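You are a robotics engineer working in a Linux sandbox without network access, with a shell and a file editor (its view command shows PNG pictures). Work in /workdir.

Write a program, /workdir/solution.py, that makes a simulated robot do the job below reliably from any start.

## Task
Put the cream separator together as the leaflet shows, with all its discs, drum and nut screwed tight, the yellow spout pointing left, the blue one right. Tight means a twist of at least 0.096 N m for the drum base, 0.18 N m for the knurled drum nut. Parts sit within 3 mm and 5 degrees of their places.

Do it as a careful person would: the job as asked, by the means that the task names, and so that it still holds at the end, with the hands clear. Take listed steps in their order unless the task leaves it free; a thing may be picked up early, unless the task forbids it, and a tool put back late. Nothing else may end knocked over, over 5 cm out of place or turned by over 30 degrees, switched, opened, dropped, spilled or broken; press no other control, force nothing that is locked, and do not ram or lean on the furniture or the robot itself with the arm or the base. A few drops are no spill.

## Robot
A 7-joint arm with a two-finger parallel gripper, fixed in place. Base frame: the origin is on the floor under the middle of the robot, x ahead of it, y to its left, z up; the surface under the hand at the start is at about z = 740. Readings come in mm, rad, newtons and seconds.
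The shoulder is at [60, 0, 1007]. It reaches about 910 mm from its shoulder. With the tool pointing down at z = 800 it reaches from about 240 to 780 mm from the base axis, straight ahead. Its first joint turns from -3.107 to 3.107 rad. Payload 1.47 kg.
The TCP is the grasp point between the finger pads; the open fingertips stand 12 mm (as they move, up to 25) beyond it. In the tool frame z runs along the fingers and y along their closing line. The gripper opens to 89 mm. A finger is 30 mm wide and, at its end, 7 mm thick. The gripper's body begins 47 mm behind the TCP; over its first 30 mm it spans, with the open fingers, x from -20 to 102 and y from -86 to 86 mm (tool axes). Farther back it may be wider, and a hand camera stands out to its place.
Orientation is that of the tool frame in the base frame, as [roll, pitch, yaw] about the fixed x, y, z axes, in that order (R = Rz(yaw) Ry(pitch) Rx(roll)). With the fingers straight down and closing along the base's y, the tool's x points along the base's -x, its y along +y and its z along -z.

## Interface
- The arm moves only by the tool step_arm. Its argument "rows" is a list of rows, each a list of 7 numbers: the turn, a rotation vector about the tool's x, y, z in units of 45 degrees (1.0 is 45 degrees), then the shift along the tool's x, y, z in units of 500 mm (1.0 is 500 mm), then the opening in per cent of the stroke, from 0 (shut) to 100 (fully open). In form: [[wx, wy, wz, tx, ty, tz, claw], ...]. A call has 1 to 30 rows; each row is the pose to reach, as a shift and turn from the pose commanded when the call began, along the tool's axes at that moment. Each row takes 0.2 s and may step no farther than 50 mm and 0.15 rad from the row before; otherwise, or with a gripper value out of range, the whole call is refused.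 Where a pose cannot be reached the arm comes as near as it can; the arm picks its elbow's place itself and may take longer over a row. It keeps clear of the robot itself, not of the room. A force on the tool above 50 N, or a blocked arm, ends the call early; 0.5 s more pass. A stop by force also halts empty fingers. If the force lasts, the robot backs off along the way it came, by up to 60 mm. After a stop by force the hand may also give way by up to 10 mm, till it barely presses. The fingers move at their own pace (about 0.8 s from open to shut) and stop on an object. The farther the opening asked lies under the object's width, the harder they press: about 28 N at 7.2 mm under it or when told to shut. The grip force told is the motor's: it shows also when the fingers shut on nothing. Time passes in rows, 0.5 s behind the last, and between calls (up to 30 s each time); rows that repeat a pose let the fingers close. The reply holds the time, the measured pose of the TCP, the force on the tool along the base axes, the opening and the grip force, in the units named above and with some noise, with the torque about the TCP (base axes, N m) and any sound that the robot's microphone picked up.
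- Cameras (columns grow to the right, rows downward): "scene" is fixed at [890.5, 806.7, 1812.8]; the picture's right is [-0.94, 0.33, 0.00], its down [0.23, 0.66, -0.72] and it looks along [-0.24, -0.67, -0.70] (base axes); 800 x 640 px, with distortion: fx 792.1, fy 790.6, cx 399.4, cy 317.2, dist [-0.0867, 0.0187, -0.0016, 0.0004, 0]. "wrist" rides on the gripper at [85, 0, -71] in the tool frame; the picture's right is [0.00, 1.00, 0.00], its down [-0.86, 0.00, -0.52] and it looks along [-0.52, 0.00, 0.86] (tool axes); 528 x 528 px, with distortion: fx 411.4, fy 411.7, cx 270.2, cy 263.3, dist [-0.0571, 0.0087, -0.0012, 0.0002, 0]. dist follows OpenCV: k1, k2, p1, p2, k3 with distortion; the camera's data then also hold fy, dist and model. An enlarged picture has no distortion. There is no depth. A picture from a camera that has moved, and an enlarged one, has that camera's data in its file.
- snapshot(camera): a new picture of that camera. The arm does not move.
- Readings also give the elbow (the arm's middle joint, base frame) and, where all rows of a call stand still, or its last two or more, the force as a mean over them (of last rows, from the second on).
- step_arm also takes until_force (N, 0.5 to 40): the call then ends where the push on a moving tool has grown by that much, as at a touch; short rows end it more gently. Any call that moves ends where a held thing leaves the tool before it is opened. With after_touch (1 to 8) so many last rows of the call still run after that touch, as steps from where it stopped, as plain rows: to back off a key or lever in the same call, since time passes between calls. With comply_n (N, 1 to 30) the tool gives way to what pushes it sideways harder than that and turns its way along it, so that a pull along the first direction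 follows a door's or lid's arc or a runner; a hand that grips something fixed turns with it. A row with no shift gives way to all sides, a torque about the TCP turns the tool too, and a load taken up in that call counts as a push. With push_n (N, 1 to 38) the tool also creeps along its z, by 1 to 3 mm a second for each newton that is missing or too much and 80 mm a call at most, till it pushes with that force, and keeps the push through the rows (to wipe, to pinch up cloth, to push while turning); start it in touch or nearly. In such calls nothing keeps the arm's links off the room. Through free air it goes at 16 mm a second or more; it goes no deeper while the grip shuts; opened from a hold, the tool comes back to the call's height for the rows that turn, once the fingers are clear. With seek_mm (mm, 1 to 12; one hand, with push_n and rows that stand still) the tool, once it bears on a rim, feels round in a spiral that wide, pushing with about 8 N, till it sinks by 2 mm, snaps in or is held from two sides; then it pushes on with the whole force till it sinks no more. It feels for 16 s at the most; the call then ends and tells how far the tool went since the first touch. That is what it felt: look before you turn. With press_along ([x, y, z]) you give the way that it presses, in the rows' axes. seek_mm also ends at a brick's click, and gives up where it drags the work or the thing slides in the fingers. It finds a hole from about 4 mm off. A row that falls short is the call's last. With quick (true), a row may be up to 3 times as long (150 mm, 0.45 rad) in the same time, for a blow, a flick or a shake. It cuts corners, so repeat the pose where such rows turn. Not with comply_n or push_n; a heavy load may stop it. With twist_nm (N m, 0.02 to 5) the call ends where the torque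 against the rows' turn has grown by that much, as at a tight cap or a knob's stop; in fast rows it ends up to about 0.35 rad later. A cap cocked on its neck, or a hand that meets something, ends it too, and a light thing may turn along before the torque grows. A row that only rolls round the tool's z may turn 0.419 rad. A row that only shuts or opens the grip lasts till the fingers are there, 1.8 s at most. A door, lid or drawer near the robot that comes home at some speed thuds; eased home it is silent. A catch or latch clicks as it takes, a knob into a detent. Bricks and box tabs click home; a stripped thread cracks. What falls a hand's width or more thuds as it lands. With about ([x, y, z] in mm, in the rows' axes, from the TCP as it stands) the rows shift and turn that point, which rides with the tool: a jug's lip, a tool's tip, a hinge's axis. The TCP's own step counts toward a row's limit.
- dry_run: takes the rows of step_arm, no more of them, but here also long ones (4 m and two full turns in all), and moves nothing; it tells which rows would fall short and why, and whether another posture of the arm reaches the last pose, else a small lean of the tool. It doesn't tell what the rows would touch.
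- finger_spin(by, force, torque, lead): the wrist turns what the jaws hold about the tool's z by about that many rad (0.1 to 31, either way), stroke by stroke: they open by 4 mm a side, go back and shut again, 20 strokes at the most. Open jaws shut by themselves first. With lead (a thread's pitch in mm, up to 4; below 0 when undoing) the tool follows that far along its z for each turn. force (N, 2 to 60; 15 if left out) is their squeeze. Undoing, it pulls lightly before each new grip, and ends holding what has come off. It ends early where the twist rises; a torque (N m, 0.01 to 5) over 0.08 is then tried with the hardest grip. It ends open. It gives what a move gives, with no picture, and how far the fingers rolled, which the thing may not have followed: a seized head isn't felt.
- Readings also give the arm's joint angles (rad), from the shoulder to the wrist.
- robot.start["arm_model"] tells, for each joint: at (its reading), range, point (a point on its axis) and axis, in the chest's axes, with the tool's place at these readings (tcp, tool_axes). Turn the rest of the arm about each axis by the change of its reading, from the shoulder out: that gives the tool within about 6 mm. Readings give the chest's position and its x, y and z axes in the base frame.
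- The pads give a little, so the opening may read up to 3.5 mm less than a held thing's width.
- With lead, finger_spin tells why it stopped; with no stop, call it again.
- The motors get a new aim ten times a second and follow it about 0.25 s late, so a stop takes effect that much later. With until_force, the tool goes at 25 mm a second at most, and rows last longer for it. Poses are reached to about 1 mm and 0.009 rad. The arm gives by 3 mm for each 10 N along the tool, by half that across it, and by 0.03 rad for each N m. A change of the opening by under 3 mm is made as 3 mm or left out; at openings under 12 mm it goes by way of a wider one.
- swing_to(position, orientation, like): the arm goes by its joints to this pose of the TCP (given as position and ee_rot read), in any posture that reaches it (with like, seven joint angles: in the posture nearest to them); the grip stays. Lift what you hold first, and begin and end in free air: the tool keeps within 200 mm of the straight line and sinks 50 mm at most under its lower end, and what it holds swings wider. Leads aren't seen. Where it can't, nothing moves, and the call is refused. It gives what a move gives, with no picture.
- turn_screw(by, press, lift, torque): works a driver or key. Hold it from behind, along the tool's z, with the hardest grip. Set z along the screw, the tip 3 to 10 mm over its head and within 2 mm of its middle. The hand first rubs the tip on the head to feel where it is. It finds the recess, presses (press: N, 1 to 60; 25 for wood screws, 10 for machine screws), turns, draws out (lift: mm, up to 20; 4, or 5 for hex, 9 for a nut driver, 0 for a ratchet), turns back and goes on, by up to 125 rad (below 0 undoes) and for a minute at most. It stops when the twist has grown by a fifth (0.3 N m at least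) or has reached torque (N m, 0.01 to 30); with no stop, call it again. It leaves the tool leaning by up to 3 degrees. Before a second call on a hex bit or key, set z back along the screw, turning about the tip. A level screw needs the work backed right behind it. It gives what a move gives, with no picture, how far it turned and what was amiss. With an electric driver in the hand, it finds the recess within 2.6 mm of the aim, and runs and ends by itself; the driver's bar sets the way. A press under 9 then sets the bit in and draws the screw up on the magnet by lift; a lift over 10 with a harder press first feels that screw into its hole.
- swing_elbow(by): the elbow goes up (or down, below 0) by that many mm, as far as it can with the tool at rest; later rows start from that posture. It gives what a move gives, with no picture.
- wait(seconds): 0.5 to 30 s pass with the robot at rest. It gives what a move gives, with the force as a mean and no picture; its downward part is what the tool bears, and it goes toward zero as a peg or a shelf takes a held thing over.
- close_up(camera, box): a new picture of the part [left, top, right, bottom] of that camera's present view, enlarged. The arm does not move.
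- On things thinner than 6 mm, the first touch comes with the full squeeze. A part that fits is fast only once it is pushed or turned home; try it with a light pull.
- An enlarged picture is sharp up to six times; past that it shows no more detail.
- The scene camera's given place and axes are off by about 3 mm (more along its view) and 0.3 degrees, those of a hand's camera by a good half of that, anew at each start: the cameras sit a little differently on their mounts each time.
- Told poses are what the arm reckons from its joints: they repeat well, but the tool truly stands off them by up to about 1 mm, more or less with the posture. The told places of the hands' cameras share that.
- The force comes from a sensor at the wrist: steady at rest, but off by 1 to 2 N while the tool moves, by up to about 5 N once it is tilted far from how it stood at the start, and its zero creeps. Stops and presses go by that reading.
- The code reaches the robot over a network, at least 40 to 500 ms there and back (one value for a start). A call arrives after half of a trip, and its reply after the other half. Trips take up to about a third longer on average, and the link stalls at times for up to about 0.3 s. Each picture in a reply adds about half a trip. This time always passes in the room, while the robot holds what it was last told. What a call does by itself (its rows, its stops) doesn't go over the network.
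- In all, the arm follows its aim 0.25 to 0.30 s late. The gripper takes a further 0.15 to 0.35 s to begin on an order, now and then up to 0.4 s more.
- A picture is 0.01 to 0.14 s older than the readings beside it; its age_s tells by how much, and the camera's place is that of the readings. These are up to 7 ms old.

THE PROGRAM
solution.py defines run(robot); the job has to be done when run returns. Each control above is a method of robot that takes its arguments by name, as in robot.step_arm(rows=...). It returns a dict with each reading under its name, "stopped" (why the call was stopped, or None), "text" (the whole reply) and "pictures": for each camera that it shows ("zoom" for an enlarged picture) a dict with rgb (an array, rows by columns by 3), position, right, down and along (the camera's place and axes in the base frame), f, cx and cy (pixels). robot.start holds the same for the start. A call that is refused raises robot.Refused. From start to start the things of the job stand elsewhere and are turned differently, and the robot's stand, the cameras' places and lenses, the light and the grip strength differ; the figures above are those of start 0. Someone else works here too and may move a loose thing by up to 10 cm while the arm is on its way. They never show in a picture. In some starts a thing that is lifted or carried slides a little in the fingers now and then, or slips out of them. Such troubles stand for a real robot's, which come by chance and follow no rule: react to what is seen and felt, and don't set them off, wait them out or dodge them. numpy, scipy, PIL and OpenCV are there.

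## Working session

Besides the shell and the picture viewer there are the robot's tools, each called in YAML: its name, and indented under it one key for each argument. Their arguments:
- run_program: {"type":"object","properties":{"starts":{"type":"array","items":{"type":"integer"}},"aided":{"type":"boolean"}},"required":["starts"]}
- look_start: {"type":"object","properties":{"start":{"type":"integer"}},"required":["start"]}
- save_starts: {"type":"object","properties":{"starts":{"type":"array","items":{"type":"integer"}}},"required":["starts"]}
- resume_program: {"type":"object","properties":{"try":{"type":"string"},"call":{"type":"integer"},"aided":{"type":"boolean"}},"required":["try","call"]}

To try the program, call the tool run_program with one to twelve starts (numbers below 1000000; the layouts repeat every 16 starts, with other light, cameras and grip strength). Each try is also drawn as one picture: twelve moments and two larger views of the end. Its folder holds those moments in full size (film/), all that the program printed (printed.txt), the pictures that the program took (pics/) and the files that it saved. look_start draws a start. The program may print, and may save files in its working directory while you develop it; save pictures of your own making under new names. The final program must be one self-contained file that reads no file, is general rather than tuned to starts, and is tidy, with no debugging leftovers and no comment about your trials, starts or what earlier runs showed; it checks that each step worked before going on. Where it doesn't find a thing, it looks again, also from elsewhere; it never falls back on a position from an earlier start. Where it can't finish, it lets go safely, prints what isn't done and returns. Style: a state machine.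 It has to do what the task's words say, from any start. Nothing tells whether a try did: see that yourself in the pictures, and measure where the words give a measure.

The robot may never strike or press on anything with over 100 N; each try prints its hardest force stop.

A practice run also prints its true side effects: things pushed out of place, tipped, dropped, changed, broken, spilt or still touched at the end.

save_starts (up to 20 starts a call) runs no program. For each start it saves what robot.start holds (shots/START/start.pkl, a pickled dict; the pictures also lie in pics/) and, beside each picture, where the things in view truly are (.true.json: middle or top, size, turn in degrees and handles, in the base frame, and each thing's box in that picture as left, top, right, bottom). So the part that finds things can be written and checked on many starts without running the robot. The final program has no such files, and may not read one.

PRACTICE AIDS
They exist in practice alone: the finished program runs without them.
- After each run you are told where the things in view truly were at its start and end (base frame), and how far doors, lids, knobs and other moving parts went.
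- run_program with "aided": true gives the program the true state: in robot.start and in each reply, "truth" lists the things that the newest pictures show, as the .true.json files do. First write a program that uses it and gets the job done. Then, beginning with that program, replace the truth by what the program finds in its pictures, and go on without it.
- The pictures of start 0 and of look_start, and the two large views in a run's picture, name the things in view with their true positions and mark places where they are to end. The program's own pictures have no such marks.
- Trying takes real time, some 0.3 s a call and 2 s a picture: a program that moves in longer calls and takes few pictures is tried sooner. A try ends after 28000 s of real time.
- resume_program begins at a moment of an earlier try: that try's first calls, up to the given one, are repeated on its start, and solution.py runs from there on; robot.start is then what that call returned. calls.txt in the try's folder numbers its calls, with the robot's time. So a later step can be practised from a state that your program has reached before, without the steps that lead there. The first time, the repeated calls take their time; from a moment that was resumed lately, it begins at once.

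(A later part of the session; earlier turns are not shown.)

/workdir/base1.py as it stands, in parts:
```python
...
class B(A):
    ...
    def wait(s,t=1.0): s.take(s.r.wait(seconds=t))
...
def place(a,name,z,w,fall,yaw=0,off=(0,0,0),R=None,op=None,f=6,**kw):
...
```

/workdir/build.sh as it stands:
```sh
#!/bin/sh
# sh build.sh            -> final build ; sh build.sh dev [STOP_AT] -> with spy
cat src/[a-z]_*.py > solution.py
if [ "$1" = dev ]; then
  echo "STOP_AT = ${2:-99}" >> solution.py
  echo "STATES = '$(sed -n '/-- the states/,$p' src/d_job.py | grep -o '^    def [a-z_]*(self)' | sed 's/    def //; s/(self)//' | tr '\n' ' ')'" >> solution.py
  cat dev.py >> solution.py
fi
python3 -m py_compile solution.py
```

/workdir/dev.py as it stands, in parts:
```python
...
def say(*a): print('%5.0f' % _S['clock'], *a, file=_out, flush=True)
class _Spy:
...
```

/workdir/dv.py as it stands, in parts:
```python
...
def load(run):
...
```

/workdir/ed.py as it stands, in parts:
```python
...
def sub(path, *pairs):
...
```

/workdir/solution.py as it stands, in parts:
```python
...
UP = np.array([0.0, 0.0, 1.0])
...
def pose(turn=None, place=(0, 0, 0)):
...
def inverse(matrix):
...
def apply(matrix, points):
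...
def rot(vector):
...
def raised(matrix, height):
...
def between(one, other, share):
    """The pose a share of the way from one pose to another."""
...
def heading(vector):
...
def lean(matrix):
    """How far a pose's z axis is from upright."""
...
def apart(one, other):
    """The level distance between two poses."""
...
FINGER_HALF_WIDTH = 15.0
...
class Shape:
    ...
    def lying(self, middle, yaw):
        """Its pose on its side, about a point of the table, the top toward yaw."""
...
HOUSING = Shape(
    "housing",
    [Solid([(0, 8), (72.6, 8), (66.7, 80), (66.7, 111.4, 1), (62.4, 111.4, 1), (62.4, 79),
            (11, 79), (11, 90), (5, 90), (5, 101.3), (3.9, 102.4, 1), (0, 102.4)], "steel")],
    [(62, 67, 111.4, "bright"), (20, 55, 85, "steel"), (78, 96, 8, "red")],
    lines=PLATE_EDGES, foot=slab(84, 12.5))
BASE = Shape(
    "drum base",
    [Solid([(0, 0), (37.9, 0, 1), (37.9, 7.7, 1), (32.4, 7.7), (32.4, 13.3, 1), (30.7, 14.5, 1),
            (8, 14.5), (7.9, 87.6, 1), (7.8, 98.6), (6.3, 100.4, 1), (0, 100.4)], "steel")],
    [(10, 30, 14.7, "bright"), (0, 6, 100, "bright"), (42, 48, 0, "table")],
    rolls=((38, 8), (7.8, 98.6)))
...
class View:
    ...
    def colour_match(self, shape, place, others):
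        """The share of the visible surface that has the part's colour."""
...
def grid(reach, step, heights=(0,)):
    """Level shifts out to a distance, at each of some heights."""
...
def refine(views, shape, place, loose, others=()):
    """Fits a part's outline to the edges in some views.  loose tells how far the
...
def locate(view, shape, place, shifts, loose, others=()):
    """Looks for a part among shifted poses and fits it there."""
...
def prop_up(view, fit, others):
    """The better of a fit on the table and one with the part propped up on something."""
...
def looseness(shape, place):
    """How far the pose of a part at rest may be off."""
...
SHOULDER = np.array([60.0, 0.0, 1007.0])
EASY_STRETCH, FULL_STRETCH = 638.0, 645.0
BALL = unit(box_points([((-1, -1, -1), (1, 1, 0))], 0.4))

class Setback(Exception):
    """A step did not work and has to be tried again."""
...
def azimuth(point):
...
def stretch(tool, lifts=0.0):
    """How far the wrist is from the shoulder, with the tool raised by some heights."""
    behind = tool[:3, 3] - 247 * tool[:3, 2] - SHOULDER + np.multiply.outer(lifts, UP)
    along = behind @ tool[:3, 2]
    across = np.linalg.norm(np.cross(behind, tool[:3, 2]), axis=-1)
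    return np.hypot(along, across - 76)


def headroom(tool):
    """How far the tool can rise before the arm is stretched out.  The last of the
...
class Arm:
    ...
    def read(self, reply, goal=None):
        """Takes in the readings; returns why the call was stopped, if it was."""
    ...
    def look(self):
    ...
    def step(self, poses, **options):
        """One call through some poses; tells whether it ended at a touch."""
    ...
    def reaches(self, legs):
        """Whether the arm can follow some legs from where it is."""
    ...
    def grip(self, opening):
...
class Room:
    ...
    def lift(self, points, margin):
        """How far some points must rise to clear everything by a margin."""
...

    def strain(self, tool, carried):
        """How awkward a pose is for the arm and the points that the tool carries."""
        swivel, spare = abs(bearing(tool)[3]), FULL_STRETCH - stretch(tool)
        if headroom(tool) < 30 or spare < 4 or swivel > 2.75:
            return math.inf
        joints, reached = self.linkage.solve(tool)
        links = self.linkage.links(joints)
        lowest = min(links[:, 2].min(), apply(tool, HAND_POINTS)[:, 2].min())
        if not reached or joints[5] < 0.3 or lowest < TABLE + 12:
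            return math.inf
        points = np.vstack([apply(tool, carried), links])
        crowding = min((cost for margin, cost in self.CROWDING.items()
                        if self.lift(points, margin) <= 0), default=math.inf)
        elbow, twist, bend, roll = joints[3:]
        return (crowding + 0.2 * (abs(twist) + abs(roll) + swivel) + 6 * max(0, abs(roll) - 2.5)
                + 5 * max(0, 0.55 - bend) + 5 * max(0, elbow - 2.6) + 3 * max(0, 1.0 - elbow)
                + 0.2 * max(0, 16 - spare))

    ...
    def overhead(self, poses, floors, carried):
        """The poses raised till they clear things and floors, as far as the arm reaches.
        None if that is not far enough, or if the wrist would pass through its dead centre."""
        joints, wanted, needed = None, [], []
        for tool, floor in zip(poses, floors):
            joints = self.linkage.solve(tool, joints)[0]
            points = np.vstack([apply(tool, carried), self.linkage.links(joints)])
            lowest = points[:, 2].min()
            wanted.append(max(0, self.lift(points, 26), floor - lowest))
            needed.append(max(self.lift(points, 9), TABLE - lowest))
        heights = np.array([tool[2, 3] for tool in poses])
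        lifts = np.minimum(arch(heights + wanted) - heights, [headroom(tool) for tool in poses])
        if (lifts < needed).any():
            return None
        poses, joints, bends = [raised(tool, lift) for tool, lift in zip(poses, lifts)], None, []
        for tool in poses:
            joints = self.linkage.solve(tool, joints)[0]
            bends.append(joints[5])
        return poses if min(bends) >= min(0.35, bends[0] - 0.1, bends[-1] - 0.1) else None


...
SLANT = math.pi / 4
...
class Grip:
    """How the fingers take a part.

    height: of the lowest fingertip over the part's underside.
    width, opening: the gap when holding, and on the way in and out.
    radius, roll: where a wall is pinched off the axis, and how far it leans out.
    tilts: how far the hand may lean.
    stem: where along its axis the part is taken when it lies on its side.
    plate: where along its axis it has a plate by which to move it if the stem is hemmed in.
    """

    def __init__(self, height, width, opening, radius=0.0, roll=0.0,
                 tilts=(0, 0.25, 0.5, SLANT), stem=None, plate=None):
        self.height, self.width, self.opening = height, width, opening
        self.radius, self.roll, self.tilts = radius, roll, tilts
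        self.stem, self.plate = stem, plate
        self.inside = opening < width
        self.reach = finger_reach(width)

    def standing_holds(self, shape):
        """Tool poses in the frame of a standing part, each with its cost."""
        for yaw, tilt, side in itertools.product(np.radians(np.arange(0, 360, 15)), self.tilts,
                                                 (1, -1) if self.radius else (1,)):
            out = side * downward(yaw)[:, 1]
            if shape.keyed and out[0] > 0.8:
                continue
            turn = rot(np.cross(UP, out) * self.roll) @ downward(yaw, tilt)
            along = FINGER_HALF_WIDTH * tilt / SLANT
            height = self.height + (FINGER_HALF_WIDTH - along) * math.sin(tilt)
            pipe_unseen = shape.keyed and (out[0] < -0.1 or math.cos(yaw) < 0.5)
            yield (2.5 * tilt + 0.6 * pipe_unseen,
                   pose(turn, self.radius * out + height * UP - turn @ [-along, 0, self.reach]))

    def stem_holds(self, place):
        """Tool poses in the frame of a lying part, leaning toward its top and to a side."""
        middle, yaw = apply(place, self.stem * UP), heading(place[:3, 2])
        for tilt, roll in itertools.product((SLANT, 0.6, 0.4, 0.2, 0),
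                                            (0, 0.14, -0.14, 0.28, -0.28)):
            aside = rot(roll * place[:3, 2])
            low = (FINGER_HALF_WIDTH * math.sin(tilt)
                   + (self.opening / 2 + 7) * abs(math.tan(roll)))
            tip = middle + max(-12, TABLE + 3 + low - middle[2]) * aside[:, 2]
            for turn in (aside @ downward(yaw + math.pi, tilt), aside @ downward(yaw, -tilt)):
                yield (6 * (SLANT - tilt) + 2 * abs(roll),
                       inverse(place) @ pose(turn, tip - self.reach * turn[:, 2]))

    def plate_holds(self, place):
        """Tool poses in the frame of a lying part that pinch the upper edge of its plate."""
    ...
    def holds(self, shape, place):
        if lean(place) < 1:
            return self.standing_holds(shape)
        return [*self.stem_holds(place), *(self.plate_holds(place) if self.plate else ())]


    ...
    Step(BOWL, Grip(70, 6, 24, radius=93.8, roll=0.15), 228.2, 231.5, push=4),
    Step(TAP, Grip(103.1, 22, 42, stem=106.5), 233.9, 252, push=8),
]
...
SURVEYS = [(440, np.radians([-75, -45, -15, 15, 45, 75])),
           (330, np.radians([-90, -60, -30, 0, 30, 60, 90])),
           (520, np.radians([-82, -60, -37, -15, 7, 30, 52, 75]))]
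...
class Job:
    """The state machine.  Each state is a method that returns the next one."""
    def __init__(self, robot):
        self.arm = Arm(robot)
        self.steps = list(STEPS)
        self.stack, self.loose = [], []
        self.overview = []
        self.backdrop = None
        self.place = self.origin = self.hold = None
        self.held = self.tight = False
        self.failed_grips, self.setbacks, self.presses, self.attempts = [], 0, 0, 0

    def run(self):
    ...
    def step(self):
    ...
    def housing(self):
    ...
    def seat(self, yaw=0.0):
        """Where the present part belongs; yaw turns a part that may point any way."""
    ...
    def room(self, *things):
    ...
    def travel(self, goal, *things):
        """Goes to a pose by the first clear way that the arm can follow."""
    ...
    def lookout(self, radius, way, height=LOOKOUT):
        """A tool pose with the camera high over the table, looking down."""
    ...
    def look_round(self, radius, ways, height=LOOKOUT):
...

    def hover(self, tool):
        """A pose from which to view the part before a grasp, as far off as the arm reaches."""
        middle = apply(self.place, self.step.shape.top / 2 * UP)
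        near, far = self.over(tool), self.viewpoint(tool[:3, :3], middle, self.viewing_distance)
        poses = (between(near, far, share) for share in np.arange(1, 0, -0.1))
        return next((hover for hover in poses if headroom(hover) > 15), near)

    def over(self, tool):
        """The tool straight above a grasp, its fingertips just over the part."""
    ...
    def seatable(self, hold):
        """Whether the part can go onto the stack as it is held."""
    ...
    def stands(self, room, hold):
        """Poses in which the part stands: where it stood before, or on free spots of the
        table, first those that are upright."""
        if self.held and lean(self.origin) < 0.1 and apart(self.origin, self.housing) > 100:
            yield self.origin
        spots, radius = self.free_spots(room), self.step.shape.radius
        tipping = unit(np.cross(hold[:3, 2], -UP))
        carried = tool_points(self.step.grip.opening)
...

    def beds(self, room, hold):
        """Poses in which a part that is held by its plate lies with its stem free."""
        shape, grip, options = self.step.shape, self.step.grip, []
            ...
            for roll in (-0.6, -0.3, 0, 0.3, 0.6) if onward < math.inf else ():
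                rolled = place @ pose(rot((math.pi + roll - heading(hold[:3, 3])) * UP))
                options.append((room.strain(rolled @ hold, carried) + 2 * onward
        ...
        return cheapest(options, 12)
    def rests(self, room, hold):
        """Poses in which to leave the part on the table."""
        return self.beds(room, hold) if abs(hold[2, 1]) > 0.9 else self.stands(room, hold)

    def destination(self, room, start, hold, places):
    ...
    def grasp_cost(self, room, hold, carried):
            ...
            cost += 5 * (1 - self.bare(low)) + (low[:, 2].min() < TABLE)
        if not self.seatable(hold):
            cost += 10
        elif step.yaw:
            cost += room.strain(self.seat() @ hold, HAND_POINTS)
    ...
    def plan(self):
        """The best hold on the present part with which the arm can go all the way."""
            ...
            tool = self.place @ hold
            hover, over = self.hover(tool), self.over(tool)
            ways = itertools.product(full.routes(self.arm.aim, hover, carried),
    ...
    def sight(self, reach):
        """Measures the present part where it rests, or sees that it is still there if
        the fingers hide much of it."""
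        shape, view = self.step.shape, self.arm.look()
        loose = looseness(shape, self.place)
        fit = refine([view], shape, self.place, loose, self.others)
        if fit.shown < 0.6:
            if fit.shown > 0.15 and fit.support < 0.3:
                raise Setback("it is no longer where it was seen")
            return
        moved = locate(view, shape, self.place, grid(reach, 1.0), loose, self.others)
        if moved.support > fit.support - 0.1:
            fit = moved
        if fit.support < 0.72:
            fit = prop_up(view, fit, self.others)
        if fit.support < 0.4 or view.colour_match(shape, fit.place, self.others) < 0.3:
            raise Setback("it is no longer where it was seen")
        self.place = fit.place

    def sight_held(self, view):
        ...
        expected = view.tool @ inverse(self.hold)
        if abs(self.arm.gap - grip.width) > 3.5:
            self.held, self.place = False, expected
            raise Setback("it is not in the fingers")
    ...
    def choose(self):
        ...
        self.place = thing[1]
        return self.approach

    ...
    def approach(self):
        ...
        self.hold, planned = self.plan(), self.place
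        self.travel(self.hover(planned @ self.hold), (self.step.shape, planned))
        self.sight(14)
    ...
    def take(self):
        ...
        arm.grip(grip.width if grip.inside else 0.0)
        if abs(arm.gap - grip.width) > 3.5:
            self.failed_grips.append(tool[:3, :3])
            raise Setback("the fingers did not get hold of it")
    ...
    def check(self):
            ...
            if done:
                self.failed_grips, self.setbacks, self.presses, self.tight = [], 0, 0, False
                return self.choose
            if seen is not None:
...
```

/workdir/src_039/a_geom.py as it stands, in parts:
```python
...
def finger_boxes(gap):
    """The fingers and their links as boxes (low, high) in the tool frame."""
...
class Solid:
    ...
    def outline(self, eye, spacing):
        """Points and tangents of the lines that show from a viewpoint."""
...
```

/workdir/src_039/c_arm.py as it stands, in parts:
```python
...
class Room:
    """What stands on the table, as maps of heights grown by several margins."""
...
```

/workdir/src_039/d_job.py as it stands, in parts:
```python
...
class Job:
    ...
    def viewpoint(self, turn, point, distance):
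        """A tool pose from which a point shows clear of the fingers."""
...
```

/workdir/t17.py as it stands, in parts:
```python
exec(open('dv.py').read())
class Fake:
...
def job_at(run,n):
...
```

```bash
cd /workdir && cat ed.py && python3 - <<'E'
from ed import *
sub(A,'''    def strain(self, tool, carried):
''','''    def berth(self, tool):
        """How far a pose must rise for the wrist to be clear wherever the elbow swings."""
        return max(0.0, self.lift(apply(tool, [0, 0, -WRIST_BEHIND]) + 150 * BALL, 26))

    def strain(self, tool, carried):
''',
'''EASY_STRETCH, FULL_STRETCH = 638.0, 645.0
''','''WRIST_BEHIND = 247.0
EASY_STRETCH, FULL_STRETCH = 638.0, 645.0
''',
'''tool[:3, 3] - 247 * tool[:3, 2] - SHOULDER''','''tool[:3, 3] - WRIST_BEHIND * tool[:3, 2] - SHOULDER''',
'''wanted.append(max(0, self.lift(points, 26), floor - lowest))''','''wanted.append(max(self.berth(tool), self.lift(points, 26), floor - lowest))''')
sub(J,'''    plate: where along its axis it has a plate by which to move it if the stem is hemmed in.
''','''    plate: where along its axis it has a plate by which to move it if the stem is hemmed in.
    shaft: the width of a thin shaft that serves for the same.
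''',
'''stem=None, plate=None):''','''stem=None, plate=None, shaft=None):''',
'''        self.stem, self.plate = stem, plate
''','''        self.stem, self.plate, self.shaft = stem, plate, shaft
''',
'''    def standing_holds(self, shape):
''','''    def fits(self, gap):
        """Whether the fingers stand as far apart as they do with the part."""
        return any(abs(gap - width) <= 3.5 for width in (self.width, self.shaft) if width)

    def standing_holds(self, shape):
''',
'''    def stem_holds(self, place):
        """Tool poses in the frame of a lying part, leaning toward its top and to a side."""
        middle, yaw = apply(place, self.stem * UP), heading(place[:3, 2])
        for tilt, roll in itertools.product((SLANT, 0.6, 0.4, 0.2, 0),
                                            (0, 0.14, -0.14, 0.28, -0.28)):
            aside = rot(roll * place[:3, 2])
            low = (FINGER_HALF_WIDTH * math.sin(tilt)
''','''    def lying_holds(self, place, along, tilts):
        """Tool poses in the frame of a lying part, about a point of its axis.  They lean
        to a side, and toward its top by the first of some tilts at best."""
        middle, yaw = apply(place, along * UP), heading(place[:3, 2])
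        for tilt, roll in itertools.product(tilts, (0, 0.14, -0.14, 0.28, -0.28)):
            aside = rot(roll * place[:3, 2])
            low = (FINGER_HALF_WIDTH * abs(math.sin(tilt))
''',
'''                yield (6 * (SLANT - tilt) + 2 * abs(roll),
                       inverse(place) @ pose(turn, tip - self.reach * turn[:, 2]))
''','''                yield (6 * abs(tilts[0] - tilt) + 2 * abs(roll),
                       inverse(place) @ pose(turn, tip - self.reach * turn[:, 2]))

    def stem_holds(self, place):
        return self.lying_holds(place, self.stem, (SLANT, 0.6, 0.4, 0.2, 0))
''',
'''        return [*self.stem_holds(place), *(self.plate_holds(place) if self.plate else ())]
''','''        holds = list(self.stem_holds(place))
        if self.plate:
            holds += self.plate_holds(place)
        for along in shape.top * np.array([0.38, 0.5, 0.65]) if self.shaft else ():
            holds += self.lying_holds(place, along, (0, 0.3, -0.3, -0.55, -SLANT))
        return holds
''',
'''Grip(103.1, 22, 42, stem=106.5)''','''Grip(103.1, 22, 42, stem=106.5, shaft=10)''',
'''        if abs(self.arm.gap - grip.width) > 3.5:
''','''        if not grip.fits(self.arm.gap):
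''',
'''        if abs(arm.gap - grip.width) > 3.5:
''','''        if not grip.fits(arm.gap):
''',
'''        self.failed_grips, self.setbacks, self.presses, self.attempts = [], 0, 0, 0
''','''        self.failed_grips, self.missed = [], []
        self.setbacks = self.presses = self.attempts = 0
''',
'''                self.failed_grips, self.setbacks, self.presses, self.tight = [], 0, 0, False
''','''                self.failed_grips, self.missed = [], []
                self.setbacks, self.presses, self.tight = 0, 0, False
''',
'''    def hover(self, tool):
        """A pose from which to view the part before a grasp, as far off as the arm reaches."""
''','''    def hover(self, room, tool):
        """A pose from which to view the part before a grasp, as far off as the arm reaches."""
''',
'''        poses = (between(near, far, share) for share in np.arange(1, 0, -0.1))
        return next((hover for hover in poses if headroom(hover) > 15), near)
''','''        poses = (between(near, far, share) for share in np.arange(1, 0, -0.1))
        poses = (raised(hover, room.berth(hover)) for hover in poses)
        return next((hover for hover in poses if headroom(hover) > 15), near)
''',
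'''hover, over = self.hover(tool), self.over(tool)''','''hover, over = self.hover(room, tool), self.over(tool)''',
'''self.travel(self.hover(planned @ self.hold), (self.step.shape, planned))''','''self.travel(self.hover(self.room(), planned @ self.hold), (self.step.shape, planned))''',
'''        """Poses in which a part that is held by its plate lies with its stem free."""''','''        """Poses in which the part lies with its stem free."""''',
'''heading(hold[:3, 3])) * UP))''','''heading(-hold[:3, 2])) * UP))''',
'''        """Poses in which the part stands: where it stood before, or on free spots of the
        table, first those that are upright."""
        if self.held and lean(self.origin) < 0.1 and apart(self.origin, self.housing) > 100:
            yield self.origin
''','''        """Poses in which the part stands on free spots of the table, upright ones first."""
''',
'''        """Poses in which to leave the part on the table."""
        return self.beds(room, hold) if abs(hold[2, 1]) > 0.9 else self.stands(room, hold)
''','''        """Poses in which to leave the part: where it stood before, standing or lying."""
        if self.held and lean(self.origin) < 0.1 and apart(self.origin, self.housing) > 100:
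            yield self.origin
        by_plate = abs(hold[2, 1]) > 0.9
        if not by_plate and not self.step.grip.shaft:
            yield from self.stands(room, hold)
        if self.step.shape.rolls:
            yield from self.beds(room, hold)
''',
'''        if not self.seatable(hold):
            cost += 10
''','''        cost += min(2.0, room.berth(tool) / 50)
        if not self.seatable(hold):
            cost += 10
''',
'''        """Measures the present part where it rests, or sees that it is still there if
        the fingers hide much of it."""
        shape, view = self.step.shape, self.arm.look()
        loose = looseness(shape, self.place)
        fit = refine([view], shape, self.place, loose, self.others)
        if fit.shown < 0.6:
            if fit.shown > 0.15 and fit.support < 0.3:
                raise Setback("it is no longer where it was seen")
            return
        moved = locate(view, shape, self.place, grid(reach, 1.0), loose, self.others)
        if moved.support > fit.support - 0.1:
            fit = moved
        if fit.support < 0.72:
            fit = prop_up(view, fit, self.others)
        if fit.support < 0.4 or view.colour_match(shape, fit.place, self.others) < 0.3:
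            raise Setback("it is no longer where it was seen")
        self.place = fit.place
''','''        """Measures the present part where it rests.  If the fingers hide much of it, sees
        only that it is still there, unless it was missed and found again on this spot."""
        shape, view = self.step.shape, self.arm.look()
        loose = looseness(shape, self.place)
        fit = refine([view], shape, self.place, loose, self.others)
        found_again = any(apart(place, self.place) < 5 for place in self.missed)
        if fit.shown < 0.6:
            if found_again or fit.shown < 0.15 or fit.support > 0.3:
                return
        else:
            moved = locate(view, shape, self.place, grid(reach, 1.0), loose, self.others)
            if moved.support > fit.support - 0.1:
                fit = moved
            if fit.support < 0.72:
                fit = prop_up(view, fit, self.others)
            if fit.support > 0.4 and view.colour_match(shape, fit.place, self.others) > 0.3:
                self.place = fit.place
                return
        self.missed.append(self.place)
        if found_again:
            self.failed_grips.append(view.tool[:3, :3])
        raise Setback("it is no longer where it was seen")
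''')
E
sh build.sh; awk 'length>100' solution.py
cat > t60.py <<'E'
# planner trial: the present part lying at random places round the stack
import sys
OLD=sys.argv[1]=='old'
src=open('t17.py').read()
if OLD: src=src.replace("open('dv.py').read()","open('dv.py').read().replace('/src/','/src_039/')")
exec(src)
from scipy.spatial import cKDTree
rng=np.random.default_rng(int(sys.argv[2])); name=sys.argv[3]; N=int(sys.argv[4])
for run in sys.argv[5:]:
    L=load(run); first=min(n for n,l in L.items() if l['state']=='approach')
    j,v=job_at(run,first); j.origin=None; j.loose=[(BASE,j.place)]+j.loose
    while True:
        sh=j.step.shape; opts=sorted([t for t in j.loose if t[0] is sh],key=lambda t:apart(t[1],j.housing))
        j.loose=[t for t in j.loose if t is not opts[0]]; home=opts[0][1]
        if name in sh.name: break
        j.stack.append((sh,j.seat())); j.steps.pop(0)
    if not j.loose: j.bare=lambda p:1.0*(((p[:,0]>j.housing[0,3]-250)&(p[:,0]<j.housing[0,3]+280))).mean()
    low=np.vstack([apply(p,s.cloud)[::5] for s,p in j.others]); tree=cKDTree(low[low[:,2]<790,:2])
    res=Counter(); bad=[]; T=[]
    for rep in range(N):
        while True:
            spot=j.housing[:3,3]+rng.uniform(0,1)*(home[:3,3]-j.housing[:3,3])*[1,1,0]+rng.normal(0,90,3)*[1,1,0]
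            p=sh.lying(spot,rng.uniform(0,6.28)); pts=apply(p,sh.cloud[::7])
            if tree.query(pts[:,:2])[0].min()>4 and all(apart(p,q)>s.radius for s,q in j.others) and -230<spot[0]-j.housing[0,3]<250: break
        j.place=p; j.arm.opening=j.step.grip.opening; j.arm.tool=j.arm.aim=j.lookout(400,azimuth(j.housing[:3,3])); t0=time.time()
        try: h=j.plan(); res['seat' if j.seatable(h) else 'move']+=1
        except Setback: res['fail']+=1; bad.append(((p[:2,3]-j.housing[:2,3]).round().tolist(),round(math.degrees(heading(p[:3,2])))))
        T.append(time.time()-t0)
    print(run,sh.name,j.housing[:2,3].round(),dict(res),'max %.0f s'%max(T),bad,flush=True)
E
nproc; ls runs/03[12]*/log.pkl | tr '\n' ' '
```

```text
import sys
def sub(path, *pairs):
    s=open(path).read()
    for a,b in zip(pairs[::2],pairs[1::2]):
        assert s.count(a)==1,(s.count(a),a[:80])
        s=s.replace(a,b)
    open(path,'w').write(s)
def swap(path, start, end, new):
    s=open(path).read(); assert s.count(start)==1,(s.count(start),start); i=s.index(start); j=s.index(end,i+len(start)) if end else len(s)
    open(path,'w').write(s[:i]+new+s[j:])
G,V,A,J='src/a_geom.py','src/b_vision.py','src/c_arm.py','src/d_job.py'
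2
runs/031_start47/log.pkl runs/031_start48/log.pkl runs/031_start49/log.pkl runs/031_start50/log.pkl runs/031_start51/log.pkl runs/031_start52/log.pkl runs/031_start53/log.pkl runs/031_start54/log.pkl runs/031_start55/log.pkl runs/031_start56/log.pkl runs/031_start57/log.pkl runs/031_start58/log.pkl runs/032_start59/log.pkl runs/032_start60/log.pkl runs/032_start61/log.pkl runs/032_start62/log.pkl runs/032_start63/log.pkl runs/032_start64/log.pkl runs/032_start65/log.pkl runs/032_start66/log.pkl runs/032_start67/log.pkl runs/032_start68/log.pkl runs/032_start69/log.pkl runs/032_start70/log.pkl 
```

save_starts:
  starts: [110]

```text
shots/110: start.pkl, pics/000_scene.true.json, pics/000_wrist.true.json
```

```bash
cd /workdir && export OMP_NUM_THREADS=1 OPENBLAS_NUM_THREADS=1; (timeout 500 python3 t60.py old 1 tap 25 032_start62 032_start65 > /tmp/o1 2>&1 &) ; timeout 500 python3 t60.py new 1 tap 25 032_start62 032_start65 > /tmp/o2 2>&1; sleep 5; echo old; cat /tmp/o1; echo new; cat /tmp/o2
```

```text
old
032_start62 milk tap [548. -60.] {'fail': 8, 'seat': 8, 'move': 9} max 1 s [([115.0, -234.0], 112), ([-62.0, -144.0], 10), ([30.0, -267.0], 94), ([74.0, -472.0], 22), ([149.0, -75.0], -148), ([51.0, -269.0], 88), ([43.0, -132.0], 164), ([100.0, -512.0], 45)]
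032_start65 milk tap [ 598. -110.] {'move': 7, 'seat': 9, 'fail': 9} max 1 s [([61.0, -220.0], 6), ([33.0, -347.0], 27), ([28.0, -385.0], -102), ([-11.0, -218.0], 69), ([53.0, -430.0], 22), ([69.0, -239.0], -27), ([56.0, -497.0], 9), ([155.0, -270.0], -12), ([73.0, -562.0], -130)]
new
032_start62 milk tap [548. -60.] {'move': 14, 'seat': 8, 'fail': 3} max 3 s [([149.0, -75.0], -148), ([43.0, -132.0], 164), ([100.0, -512.0], 45)]
032_start65 milk tap [ 598. -110.] {'move': 14, 'seat': 9, 'fail': 2} max 16 s [([56.0, -497.0], 9), ([73.0, -562.0], -130)]
```

```bash
cd /workdir && export OMP_NUM_THREADS=1 OPENBLAS_NUM_THREADS=1; for w in old new; do ( for p in base cone brass cover nut; do timeout 200 python3 t60.py $w 2 $p 12 032_start62; done > /tmp/o$w 2>&1 & ) ; done; sleep 100; while pgrep -f t60.py >/dev/null; do sleep 3; done; echo old; cat /tmp/oold; echo new; cat /tmp/onew; tail -25 runs/040_start110/calls.txt | tr '\n' ';'; grep -c . runs/040_start110/calls.txt; awk '$2>1290 && $2<1420' runs/040_start110/calls.txt | grep -v -E "wait" | tr '\n' ';'
```

```text
old
032_start62 drum base [548. -60.] {'move': 12} max 4 s []
032_start62 disc cone [548. -60.] {'move': 9, 'fail': 3} max 2 s [([-147.0, -128.0], 21), ([-36.0, -146.0], -138), ([-102.0, -212.0], -81)]
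032_start62 brass disc [548. -60.] {'move': 11, 'fail': 1} max 4 s [([218.0, 387.0], 71)]
032_start62 drum cover [548. -60.] {'seat': 12} max 1 s []
032_start62 drum nut [548. -60.] {'move': 11, 'fail': 1} max 8 s [([-10.0, -115.0], 66)]
new
032_start62 drum base [548. -60.] {'move': 12} max 3 s []
032_start62 disc cone [548. -60.] {'move': 9, 'fail': 3} max 3 s [([-147.0, -128.0], 21), ([-36.0, -146.0], -138), ([-102.0, -212.0], -81)]
032_start62 brass disc [548. -60.] {'move': 11, 'fail': 1} max 4 s [([218.0, 387.0], 71)]
032_start62 drum cover [548. -60.] {'seat': 12} max 1 s []
032_start62 drum nut [548. -60.] {'move': 12} max 4 s []
862 1539.7 s step_arm;863 1540.9 s wait;864 1541.1 s snapshot;865 1545.0 s step_arm;866 1546.9 s step_arm;867 1547.1 s dry_run;868 1550.0 s step_arm;869 1551.2 s wait;870 1551.4 s snapshot;871 1551.8 s dry_run;872 1554.1 s step_arm;873 1555.3 s wait;874 1555.5 s snapshot;875 1559.4 s step_arm;876 1561.3 s step_arm;877 1561.6 s dry_run;878 1564.5 s step_arm;879 1565.7 s wait;880 1565.9 s snapshot;881 1566.3 s dry_run;882 1568.6 s step_arm;883 1569.8 s wait;884 1570.0 s snapshot;885 1573.9 s step_arm;886 1575.8 s step_arm;886
692 1291.1 s step_arm;693 1292.8 s step_arm;694 1294.8 s step_arm;695 1295.2 s dry_run;696 1298.3 s step_arm;698 1299.7 s snapshot;699 1300.4 s dry_run;700 1300.7 s dry_run;701 1306.0 s step_arm;703 1307.5 s snapshot;704 1307.9 s dry_run;705 1309.4 s step_arm;707 1310.8 s snapshot;708 1312.2 s step_arm;709 1315.3 s step_arm;711 1316.7 s snapshot;712 1318.8 s step_arm;713 1320.7 s step_arm;715 1322.1 s snapshot;716 1322.6 s dry_run;717 1327.3 s step_arm;719 1328.7 s snapshot;720 1330.0 s step_arm;721 1331.1 s step_arm;722 1332.2 s step_arm;723 1333.4 s step_arm;724 1336.0 s step_arm;725 1337.1 s step_arm;726 1339.1 s step_arm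;727 1341.0 s step_arm;728 1341.3 s dry_run;729 1346.7 s step_arm;731 1348.1 s snapshot;732 1348.8 s dry_run;733 1349.1 s dry_run;734 1354.7 s step_arm;735 1357.2 s step_arm;737 1358.6 s snapshot;738 1359.0 s dry_run;739 1361.1 s step_arm;741 1362.5 s snapshot;742 1363.9 s step_arm;743 1366.2 s step_arm;745 1367.6 s snapshot;746 1369.7 s step_arm;747 1371.6 s step_arm;749 1373.0 s snapshot;750 1373.5 s dry_run;751 1377.0 s step_arm;752 1378.5 s step_arm;754 1379.9 s snapshot;755 1381.9 s step_arm;756 1383.6 s step_arm;757 1383.9 s dry_run;758 1387.0 s step_arm;760 1388.4 s snapshot;761 1388.8 s dry_run;762 1391.1 s step_arm;764 1392.5 s snapshot;765 1396.4 s step_arm;766 1398.3 s step_arm;767 1398.5 s dry_run;768 1401.7 s step_arm;770 1403.1 s snapshot;771 1403.4 s dry_run;772 1405.8 s step_arm;774 1407.2 s snapshot;775 1411.2 s step_arm;776 1413.2 s step_arm;777 1413.4 s dry_run;778 1416.3 s step_arm;780 1417.7 s snapshot;781 1418.1 s dry_run;
```

```bash
cd /workdir && cat > tap110.py <<'E'

def run(robot):
    spy = _Spy(robot); now = robot.start
    spy.start = pickle.load(open('/workdir/shots/110/start.pkl', 'rb'))
    j = _S['job'] = Job(spy); spy.start = now; _S['n'] = 756
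    j.stack = [(HOUSING, pose(None, [548.4, -60, 740.6]))]
    while len(j.steps) > 1:
        j.stack.append((j.step.shape, j.seat())); j.steps.pop(0)
    j.arm.read(spy.wait(seconds=0.5)); j.arm.opening = j.arm.gap
    j.backdrop = j.housing @ pose(None, [330, 0, 0])
    j.overview = j.look_round(*SURVEYS[0])
    j.place = pose(None, [590, -200, 740])
    j.survey = j.search; j.run(); say('END')
E
sh build.sh dev; cat tap110.py >> solution.py; python3 -m py_compile solution.py
```

```text
(no output)
```

resume_program:
  try: "040_start110"
  call: 756

```text
start 110: the program ran to its end; ended at 1547 s after 100 calls; force stops 0; side effects: none; picture: runs/043_start110/film.png
truly, at the start (base frame, mm): rubber ring middle [358.0, -212.0, 751.0], turned -87.0 degrees; disc cone middle [375.0, -314.0, 773.0], turned -43.0 degrees; separator disc middle [349.0, 122.0, 752.0], turned -62.0 degrees; separator disc middle [346.0, 265.0, 752.0], turned 71.0 degrees; separator disc middle [331.0, 401.0, 752.0], turned 79.0 degrees; separator disc middle [563.0, 87.0, 752.0], turned -123.0 degrees; separator disc middle [452.0, 307.0, 752.0], turned -80.0 degrees; separator disc middle [517.0, 450.0, 752.0], turned -116.0 degrees; separator disc middle [458.0, 143.0, 752.0], turned -175.0 degrees; brass disc middle [554.0, 321.0, 758.0], turned -66.0 degrees; drum cover middle [415.0, -114.0, 778.0], turned -89.0 degrees; milk spout middle [537.0, -345.0, 764.0], turned -90.0 degrees; cream spout middle [717.0, -249.0, 760.0], turned 100.0 degrees; float chamber middle [346.0, -536.0, 767.0], turned -135.0 degrees; float middle [496.0, -526.0, 754.0], turned 128.0 degrees; separator bowl middle [845.0, 190.0, 791.0], turned -108.0 degrees
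truly, at the end (base frame, mm): milk spout middle [547.0, -100.0, 869.0], turned -90.0 degrees; cream spout middle [549.0, -20.0, 907.0], turned 90.0 degrees; float chamber middle [549.0, -60.0, 948.0], turned -79.0 degrees; separator bowl middle [549.0, -61.0, 1019.0], turned -168.0 degrees; milk tap middle [550.0, -61.0, 1036.0], turned 124.0 degrees
The separator is put together.
```

```bash
cd /workdir && sh build.sh; cut -c1-130 runs/043_start110/out.txt | grep -v "^ *[0-9]* *fit.*bowl" | head -70
```

```text
 1415 SEARCH milk tap #781 q 
 1426    stock 1 of 1
 1426 CHOOSE milk tap #789 q [-0.3 -0.5 -0.1  2.3 -0.1  0.7  0.1]
 1426 APPROACH milk tap #789 q 
 1426    plan r 641 swivel -1.25 tilt -0.30
 1438    fit #794 tap s0.84 v1.00 d[ 1.  -0.9 -0.4] lean 88.7 rot 0.5 
 1438    fit #794 tap s0.85 v1.00 d[ 0.9 -1.5 -1.3] lean 87.9 rot 0.3 
 1438 TAKE milk tap #794 q 
 1442    fit #798 tap s0.81 v1.00 d[ 0.3  0.3 -0.1] lean 87.9 rot 0.1 
 1442    fit #798 tap s0.81 v1.00 d[ 0.3  0.3 -0.1] lean 87.9 rot 0.1 
 1446    lower free z 8.1 F [-1.4  0.  -0.6]
 1448    fit #802 tap s0.71 v1.00 d[-0.3 -1.4  0.9] lean 87.9 rot 0.1 
 1448    fit #802 tap s0.73 v1.00 d[-0.   0.2  0.9] lean 88.1 rot 0.2 
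 1450    grip (0.0,) 10.8
 1452 WEIGH_UP milk tap #804 q 
 1453    fit #806 tap s0.58 v0.40 d[0.7 0.5 0.3] lean 87.6 rot 0.4 
 1453    fit #806 tap s0.64 v0.46 d[ 1.3  1.  -1. ] lean 84.2 rot 5.8 
 1453 SET_DOWN milk tap #806 q 
 1468    fit #811 tap s0.63 v0.48 d[0.2 0.4 0.4] lean 89.1 rot 0.2 
 1468    fit #811 tap s0.79 v0.51 d[0.9 2.2 2.9] lean 92.5 rot 12.1 
 1472    lower TOUCH z 12.8 F [-1.3  0.3 -0.5]
 1474    grip (42,) 42.1
 1476 SEARCH milk tap #814 q 
 1487    stock 1 of 1
 1487 CHOOSE milk tap #822 q [-0.7 -0.1  0.2  1.9  0.   0.7 -0. ]
 1487 APPROACH milk tap #822 q 
 1487    plan r 649 swivel 1.42 tilt 0.79
 1496    fit #827 tap s0.85 v1.00 d[-0.9 -1.5  0.7] lean 88.9 rot 0.3 
 1496    fit #827 tap s0.84 v1.00 d[-0.9 -1.6  0.7] lean 88.8 rot 0.4 
 1496 TAKE milk tap #827 q 
 1500    fit #831 tap s0.82 v1.00 d[-0.4 -0.5  0.9] lean 87.8 rot 1.1 
 1500    fit #831 tap s0.82 v1.00 d[-0.4 -0.5  0.9] lean 87.8 rot 1.1 
 1505    lower free z 9.7 F [-0.9 -0.5 -0.7]
 1506    fit #835 tap s0.82 v1.00 d[ 0.2 -0.   0.4] lean 87.9 rot 0.1 
 1506    fit #835 tap s0.82 v1.00 d[ 0.2 -0.   0.4] lean 87.9 rot 0.1 
 1508    grip (0.0,) 21.9
 1510 WEIGH_UP milk tap #837 q 
 1512    fit #839 tap s0.64 v0.86 d[0.3 0.2 0.3] lean 87.6 rot 0.8 
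 1512    fit #839 tap s0.75 v0.86 d[ 0.5 -0.1  1. ] lean 87.8 rot 11.4 
 1512 PUT_ON milk tap #839 q 
 1520    fit #843 tap s0.76 v0.87 d[-0.2 -0.6 -0.1] lean 0.5 rot 0.4 
 1520    stack shift [ 0.5 -0.1  0.6]
 1526    lower free z 260.8 F [-0.7  0.3 -1. ]
 1530    lower free z 239.3 F [-1.   0.8 -1.5]
 1531    lower free z 235.4 F [-2.2  1.4  7. ]
 1534    grip (42,) 41.6
 1536 CHECK milk tap #850 q 
 1541    stack shift [-0.4  0.5  2. ]
 1541    fit #854 tap s0.80 v0.89 d[ 0.3 -0.   2. ] lean 0.1 rot 0.1 
 1541    fit #854 tap s0.83 v0.86 d[-1.4  3.8  2.7] lean 1.6 rot 1.6 
 1541 CHOOSE milk tap #854 q [-0.1 -0.1  0.3  1.6 -0.3  1.6 -1.8]
 1541 FINISH milk tap #854 q 
 1547 END
```

View /workdir/runs/043_start110/film.png

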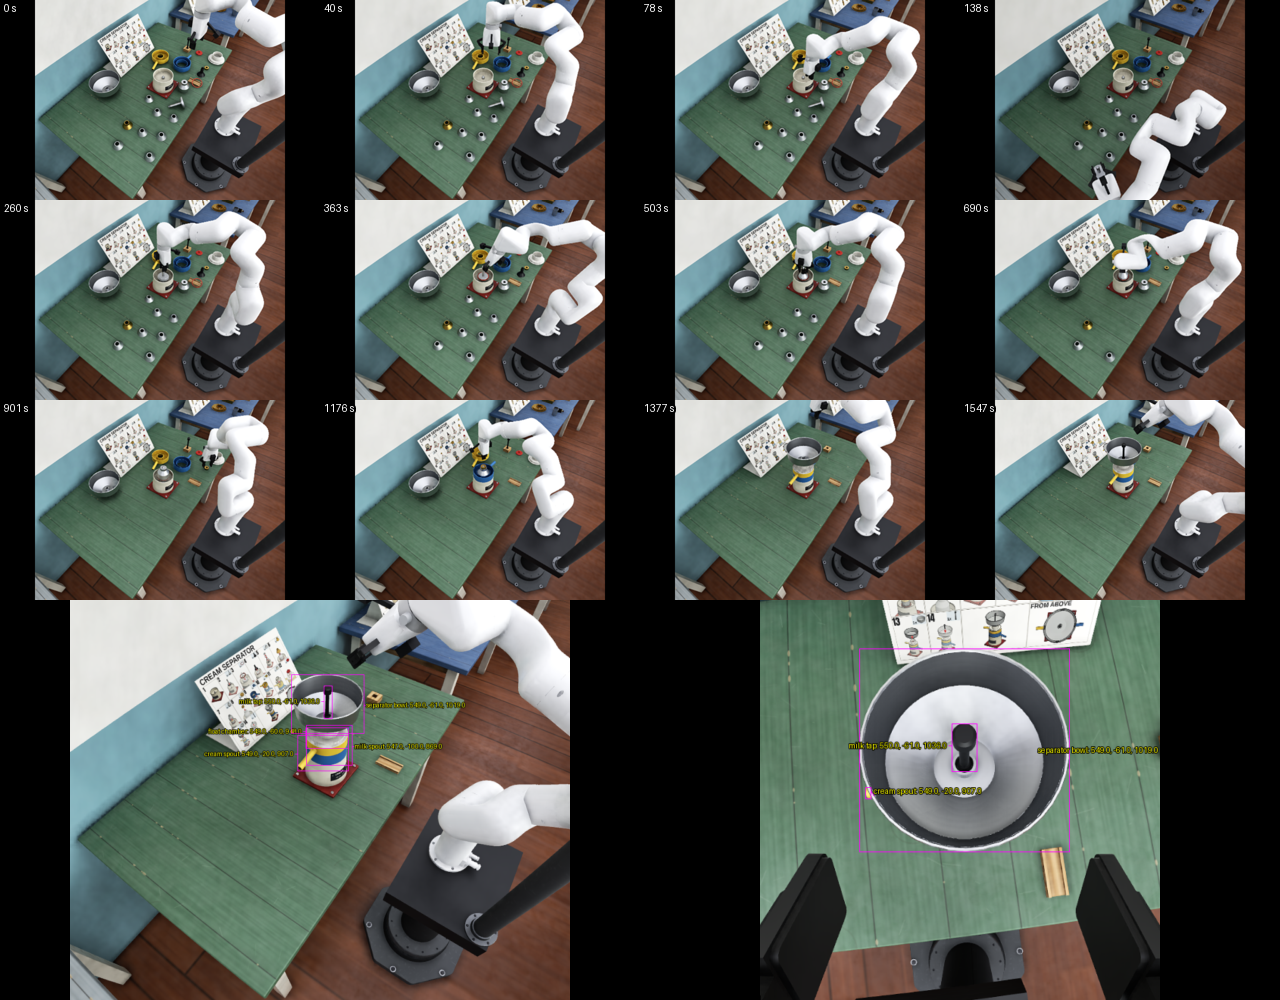

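```bash
cd /workdir
cat > t61.py <<'E'
exec(open('t17.py').read())
for run in sys.argv[1:]:
    L=load(run); first=min(n for n,l in L.items() if l['state']=='approach')
    j,v=job_at(run,first); j.origin=None; j.loose=[(BASE,j.place)]+j.loose; out=[]
    while j.steps:
        sh=j.step.shape; opts=sorted([t for t in j.loose if t[0] is sh],key=lambda t:apart(t[1],j.housing))
        if opts:
            j.loose=[t for t in j.loose if t is not opts[0]]; j.place=opts[0][1]
            j.arm.opening=j.step.grip.opening; j.arm.tool=j.arm.aim=j.lookout(400,azimuth(j.housing[:3,3]))
            room=j.room()
            try:
                h=j.plan(); t=j.place@h; hv=j.hover(room,t)
                far=j.viewpoint(t[:3,:3],apply(j.place,sh.top/2*UP),j.viewing_distance)
                v.tool=hv; v.camera=hv@j.arm.mount; v.fingers=finger_boxes(j.arm.opening)+np.array([-1.,1.])[:,None]
                shown=v.outline(sh,j.place,j.others)[3]
                if room.berth(far)>5 or shown<.8 or room.berth(t)>5: out.append('%s up%.0f b%.0f/%.0f v%.2f'%(sh.name.split()[-1],hv[2,3]-far[2,3],room.berth(far),room.berth(t),shown))
            except Setback: out.append(sh.name+' FAIL')
        j.stack.append((sh,j.seat())); j.steps.pop(0)
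    print(run[9:],'; '.join(out),flush=True)
E
export OMP_NUM_THREADS=1 OPENBLAS_NUM_THREADS=1; (python3 t61.py 031_start55 031_start56 031_start57 031_start58 032_start59 032_start60 032_start61 032_start62 > /tmp/o1 2>&1 &); python3 t61.py 032_start63 032_start64 032_start65 032_start66 032_start67 032_start68 032_start69 032_start70 > /tmp/o2 2>&1; while pgrep -f t61.py >/dev/null; do sleep 2; done; cat /tmp/o1 /tmp/o2
```

```text
55 disc up52 b52/0 v1.00; bowl up-148 b0/0 v0.70
56 bowl up-131 b0/0 v0.74
57 bowl up-164 b0/0 v0.65
58 
59 disc up52 b52/0 v1.00; float up0 b0/15 v1.00; bowl up-148 b0/0 v0.71
60 bowl up-148 b0/0 v0.70
61 disc up51 b51/0 v1.00; bowl up-131 b0/0 v0.74
62 disc up29 b29/0 v1.00; bowl up-163 b0/0 v0.64
63 base up0 b0/17 v1.00; disc up44 b44/0 v1.00; bowl up-148 b0/0 v0.70
64 disc up52 b52/0 v1.00; disc up43 b43/0 v1.00; bowl up-148 b0/0 v0.71
65 ring up0 b0/7 v1.00
66 disc up52 b52/0 v1.00; disc up21 b21/0 v1.00; bowl up-163 b0/0 v0.66
67 disc up21 b21/0 v1.00; bowl up-148 b0/0 v0.72
68 
69 bowl up-148 b0/0 v0.70
70 bowl up-164 b0/0 v0.63
```

```bash
cd /workdir && sh build.sh && awk 'length>100' solution.py | wc -l && rm -rf src_044 && cp -r src src_044 && diff solution_040.py solution.py | grep '^>' | head -90; tail -3 solution.py
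```

```text
0
> WRIST_BEHIND = 247.0
>     behind = tool[:3, 3] - WRIST_BEHIND * tool[:3, 2] - SHOULDER + np.multiply.outer(lifts, UP)
>     def berth(self, tool):
>         """How far a pose must rise for the wrist to be clear wherever the elbow swings."""
>         return max(0.0, self.lift(apply(tool, [0, 0, -WRIST_BEHIND]) + 150 * BALL, 26))
> 
>             wanted.append(max(self.berth(tool), self.lift(points, 26), floor - lowest))
>     shaft: the width of a thin shaft that serves for the same.
>                  tilts=(0, 0.25, 0.5, SLANT), stem=None, plate=None, shaft=None):
>         self.stem, self.plate, self.shaft = stem, plate, shaft
>     def fits(self, gap):
>         """Whether the fingers stand as far apart as they do with the part."""
>         return any(abs(gap - width) <= 3.5 for width in (self.width, self.shaft) if width)
> 
>     def lying_holds(self, place, along, tilts):
>         """Tool poses in the frame of a lying part, about a point of its axis.  They lean
>         to a side, and toward its top by the first of some tilts at best."""
>         middle, yaw = apply(place, along * UP), heading(place[:3, 2])
>         for tilt, roll in itertools.product(tilts, (0, 0.14, -0.14, 0.28, -0.28)):
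>             low = (FINGER_HALF_WIDTH * abs(math.sin(tilt))
>                 yield (6 * abs(tilts[0] - tilt) + 2 * abs(roll),
>     def stem_holds(self, place):
>         return self.lying_holds(place, self.stem, (SLANT, 0.6, 0.4, 0.2, 0))
> 
>         holds = list(self.stem_holds(place))
>         if self.plate:
>             holds += self.plate_holds(place)
>         for along in shape.top * np.array([0.38, 0.5, 0.65]) if self.shaft else ():
>             holds += self.lying_holds(place, along, (0, 0.3, -0.3, -0.55, -SLANT))
>         return holds
>     Step(TAP, Grip(103.1, 22, 42, stem=106.5, shaft=10), 233.9, 252, push=8),
>         self.failed_grips, self.missed = [], []
>         self.setbacks = self.presses = self.attempts = 0
>     def hover(self, room, tool):
>         poses = (raised(hover, room.berth(hover)) for hover in poses)
>         """Poses in which the part stands on free spots of the table, upright ones first."""
>         """Poses in which the part lies with its stem free."""
>                 rolled = place @ pose(rot((math.pi + roll - heading(-hold[:3, 2])) * UP))
>         """Poses in which to leave the part: where it stood before, standing or lying."""
>         if self.held and lean(self.origin) < 0.1 and apart(self.origin, self.housing) > 100:
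>             yield self.origin
>         by_plate = abs(hold[2, 1]) > 0.9
>         if not by_plate and not self.step.grip.shaft:
>             yield from self.stands(room, hold)
>         if self.step.shape.rolls:
>             yield from self.beds(room, hold)
>         cost += min(2.0, room.berth(tool) / 50)
>             hover, over = self.hover(room, tool), self.over(tool)
>         """Measures the present part where it rests.  If the fingers hide much of it, sees
>         only that it is still there, unless it was missed and found again on this spot."""
>         found_again = any(apart(place, self.place) < 5 for place in self.missed)
>             if found_again or fit.shown < 0.15 or fit.support > 0.3:
>                 return
>         else:
>             moved = locate(view, shape, self.place, grid(reach, 1.0), loose, self.others)
>             if moved.support > fit.support - 0.1:
>                 fit = moved
>             if fit.support < 0.72:
>                 fit = prop_up(view, fit, self.others)
>             if fit.support > 0.4 and view.colour_match(shape, fit.place, self.others) > 0.3:
>                 self.place = fit.place
>                 return
>         self.missed.append(self.place)
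>         if found_again:
>             self.failed_grips.append(view.tool[:3, :3])
>         raise Setback("it is no longer where it was seen")
>         if not grip.fits(self.arm.gap):
>         self.travel(self.hover(self.room(), planned @ self.hold), (self.step.shape, planned))
>         if not grip.fits(arm.gap):
>                 self.failed_grips, self.missed = [], []
>                 self.setbacks, self.presses, self.tight = 0, 0, False

def run(robot):
    Job(robot).run()
```

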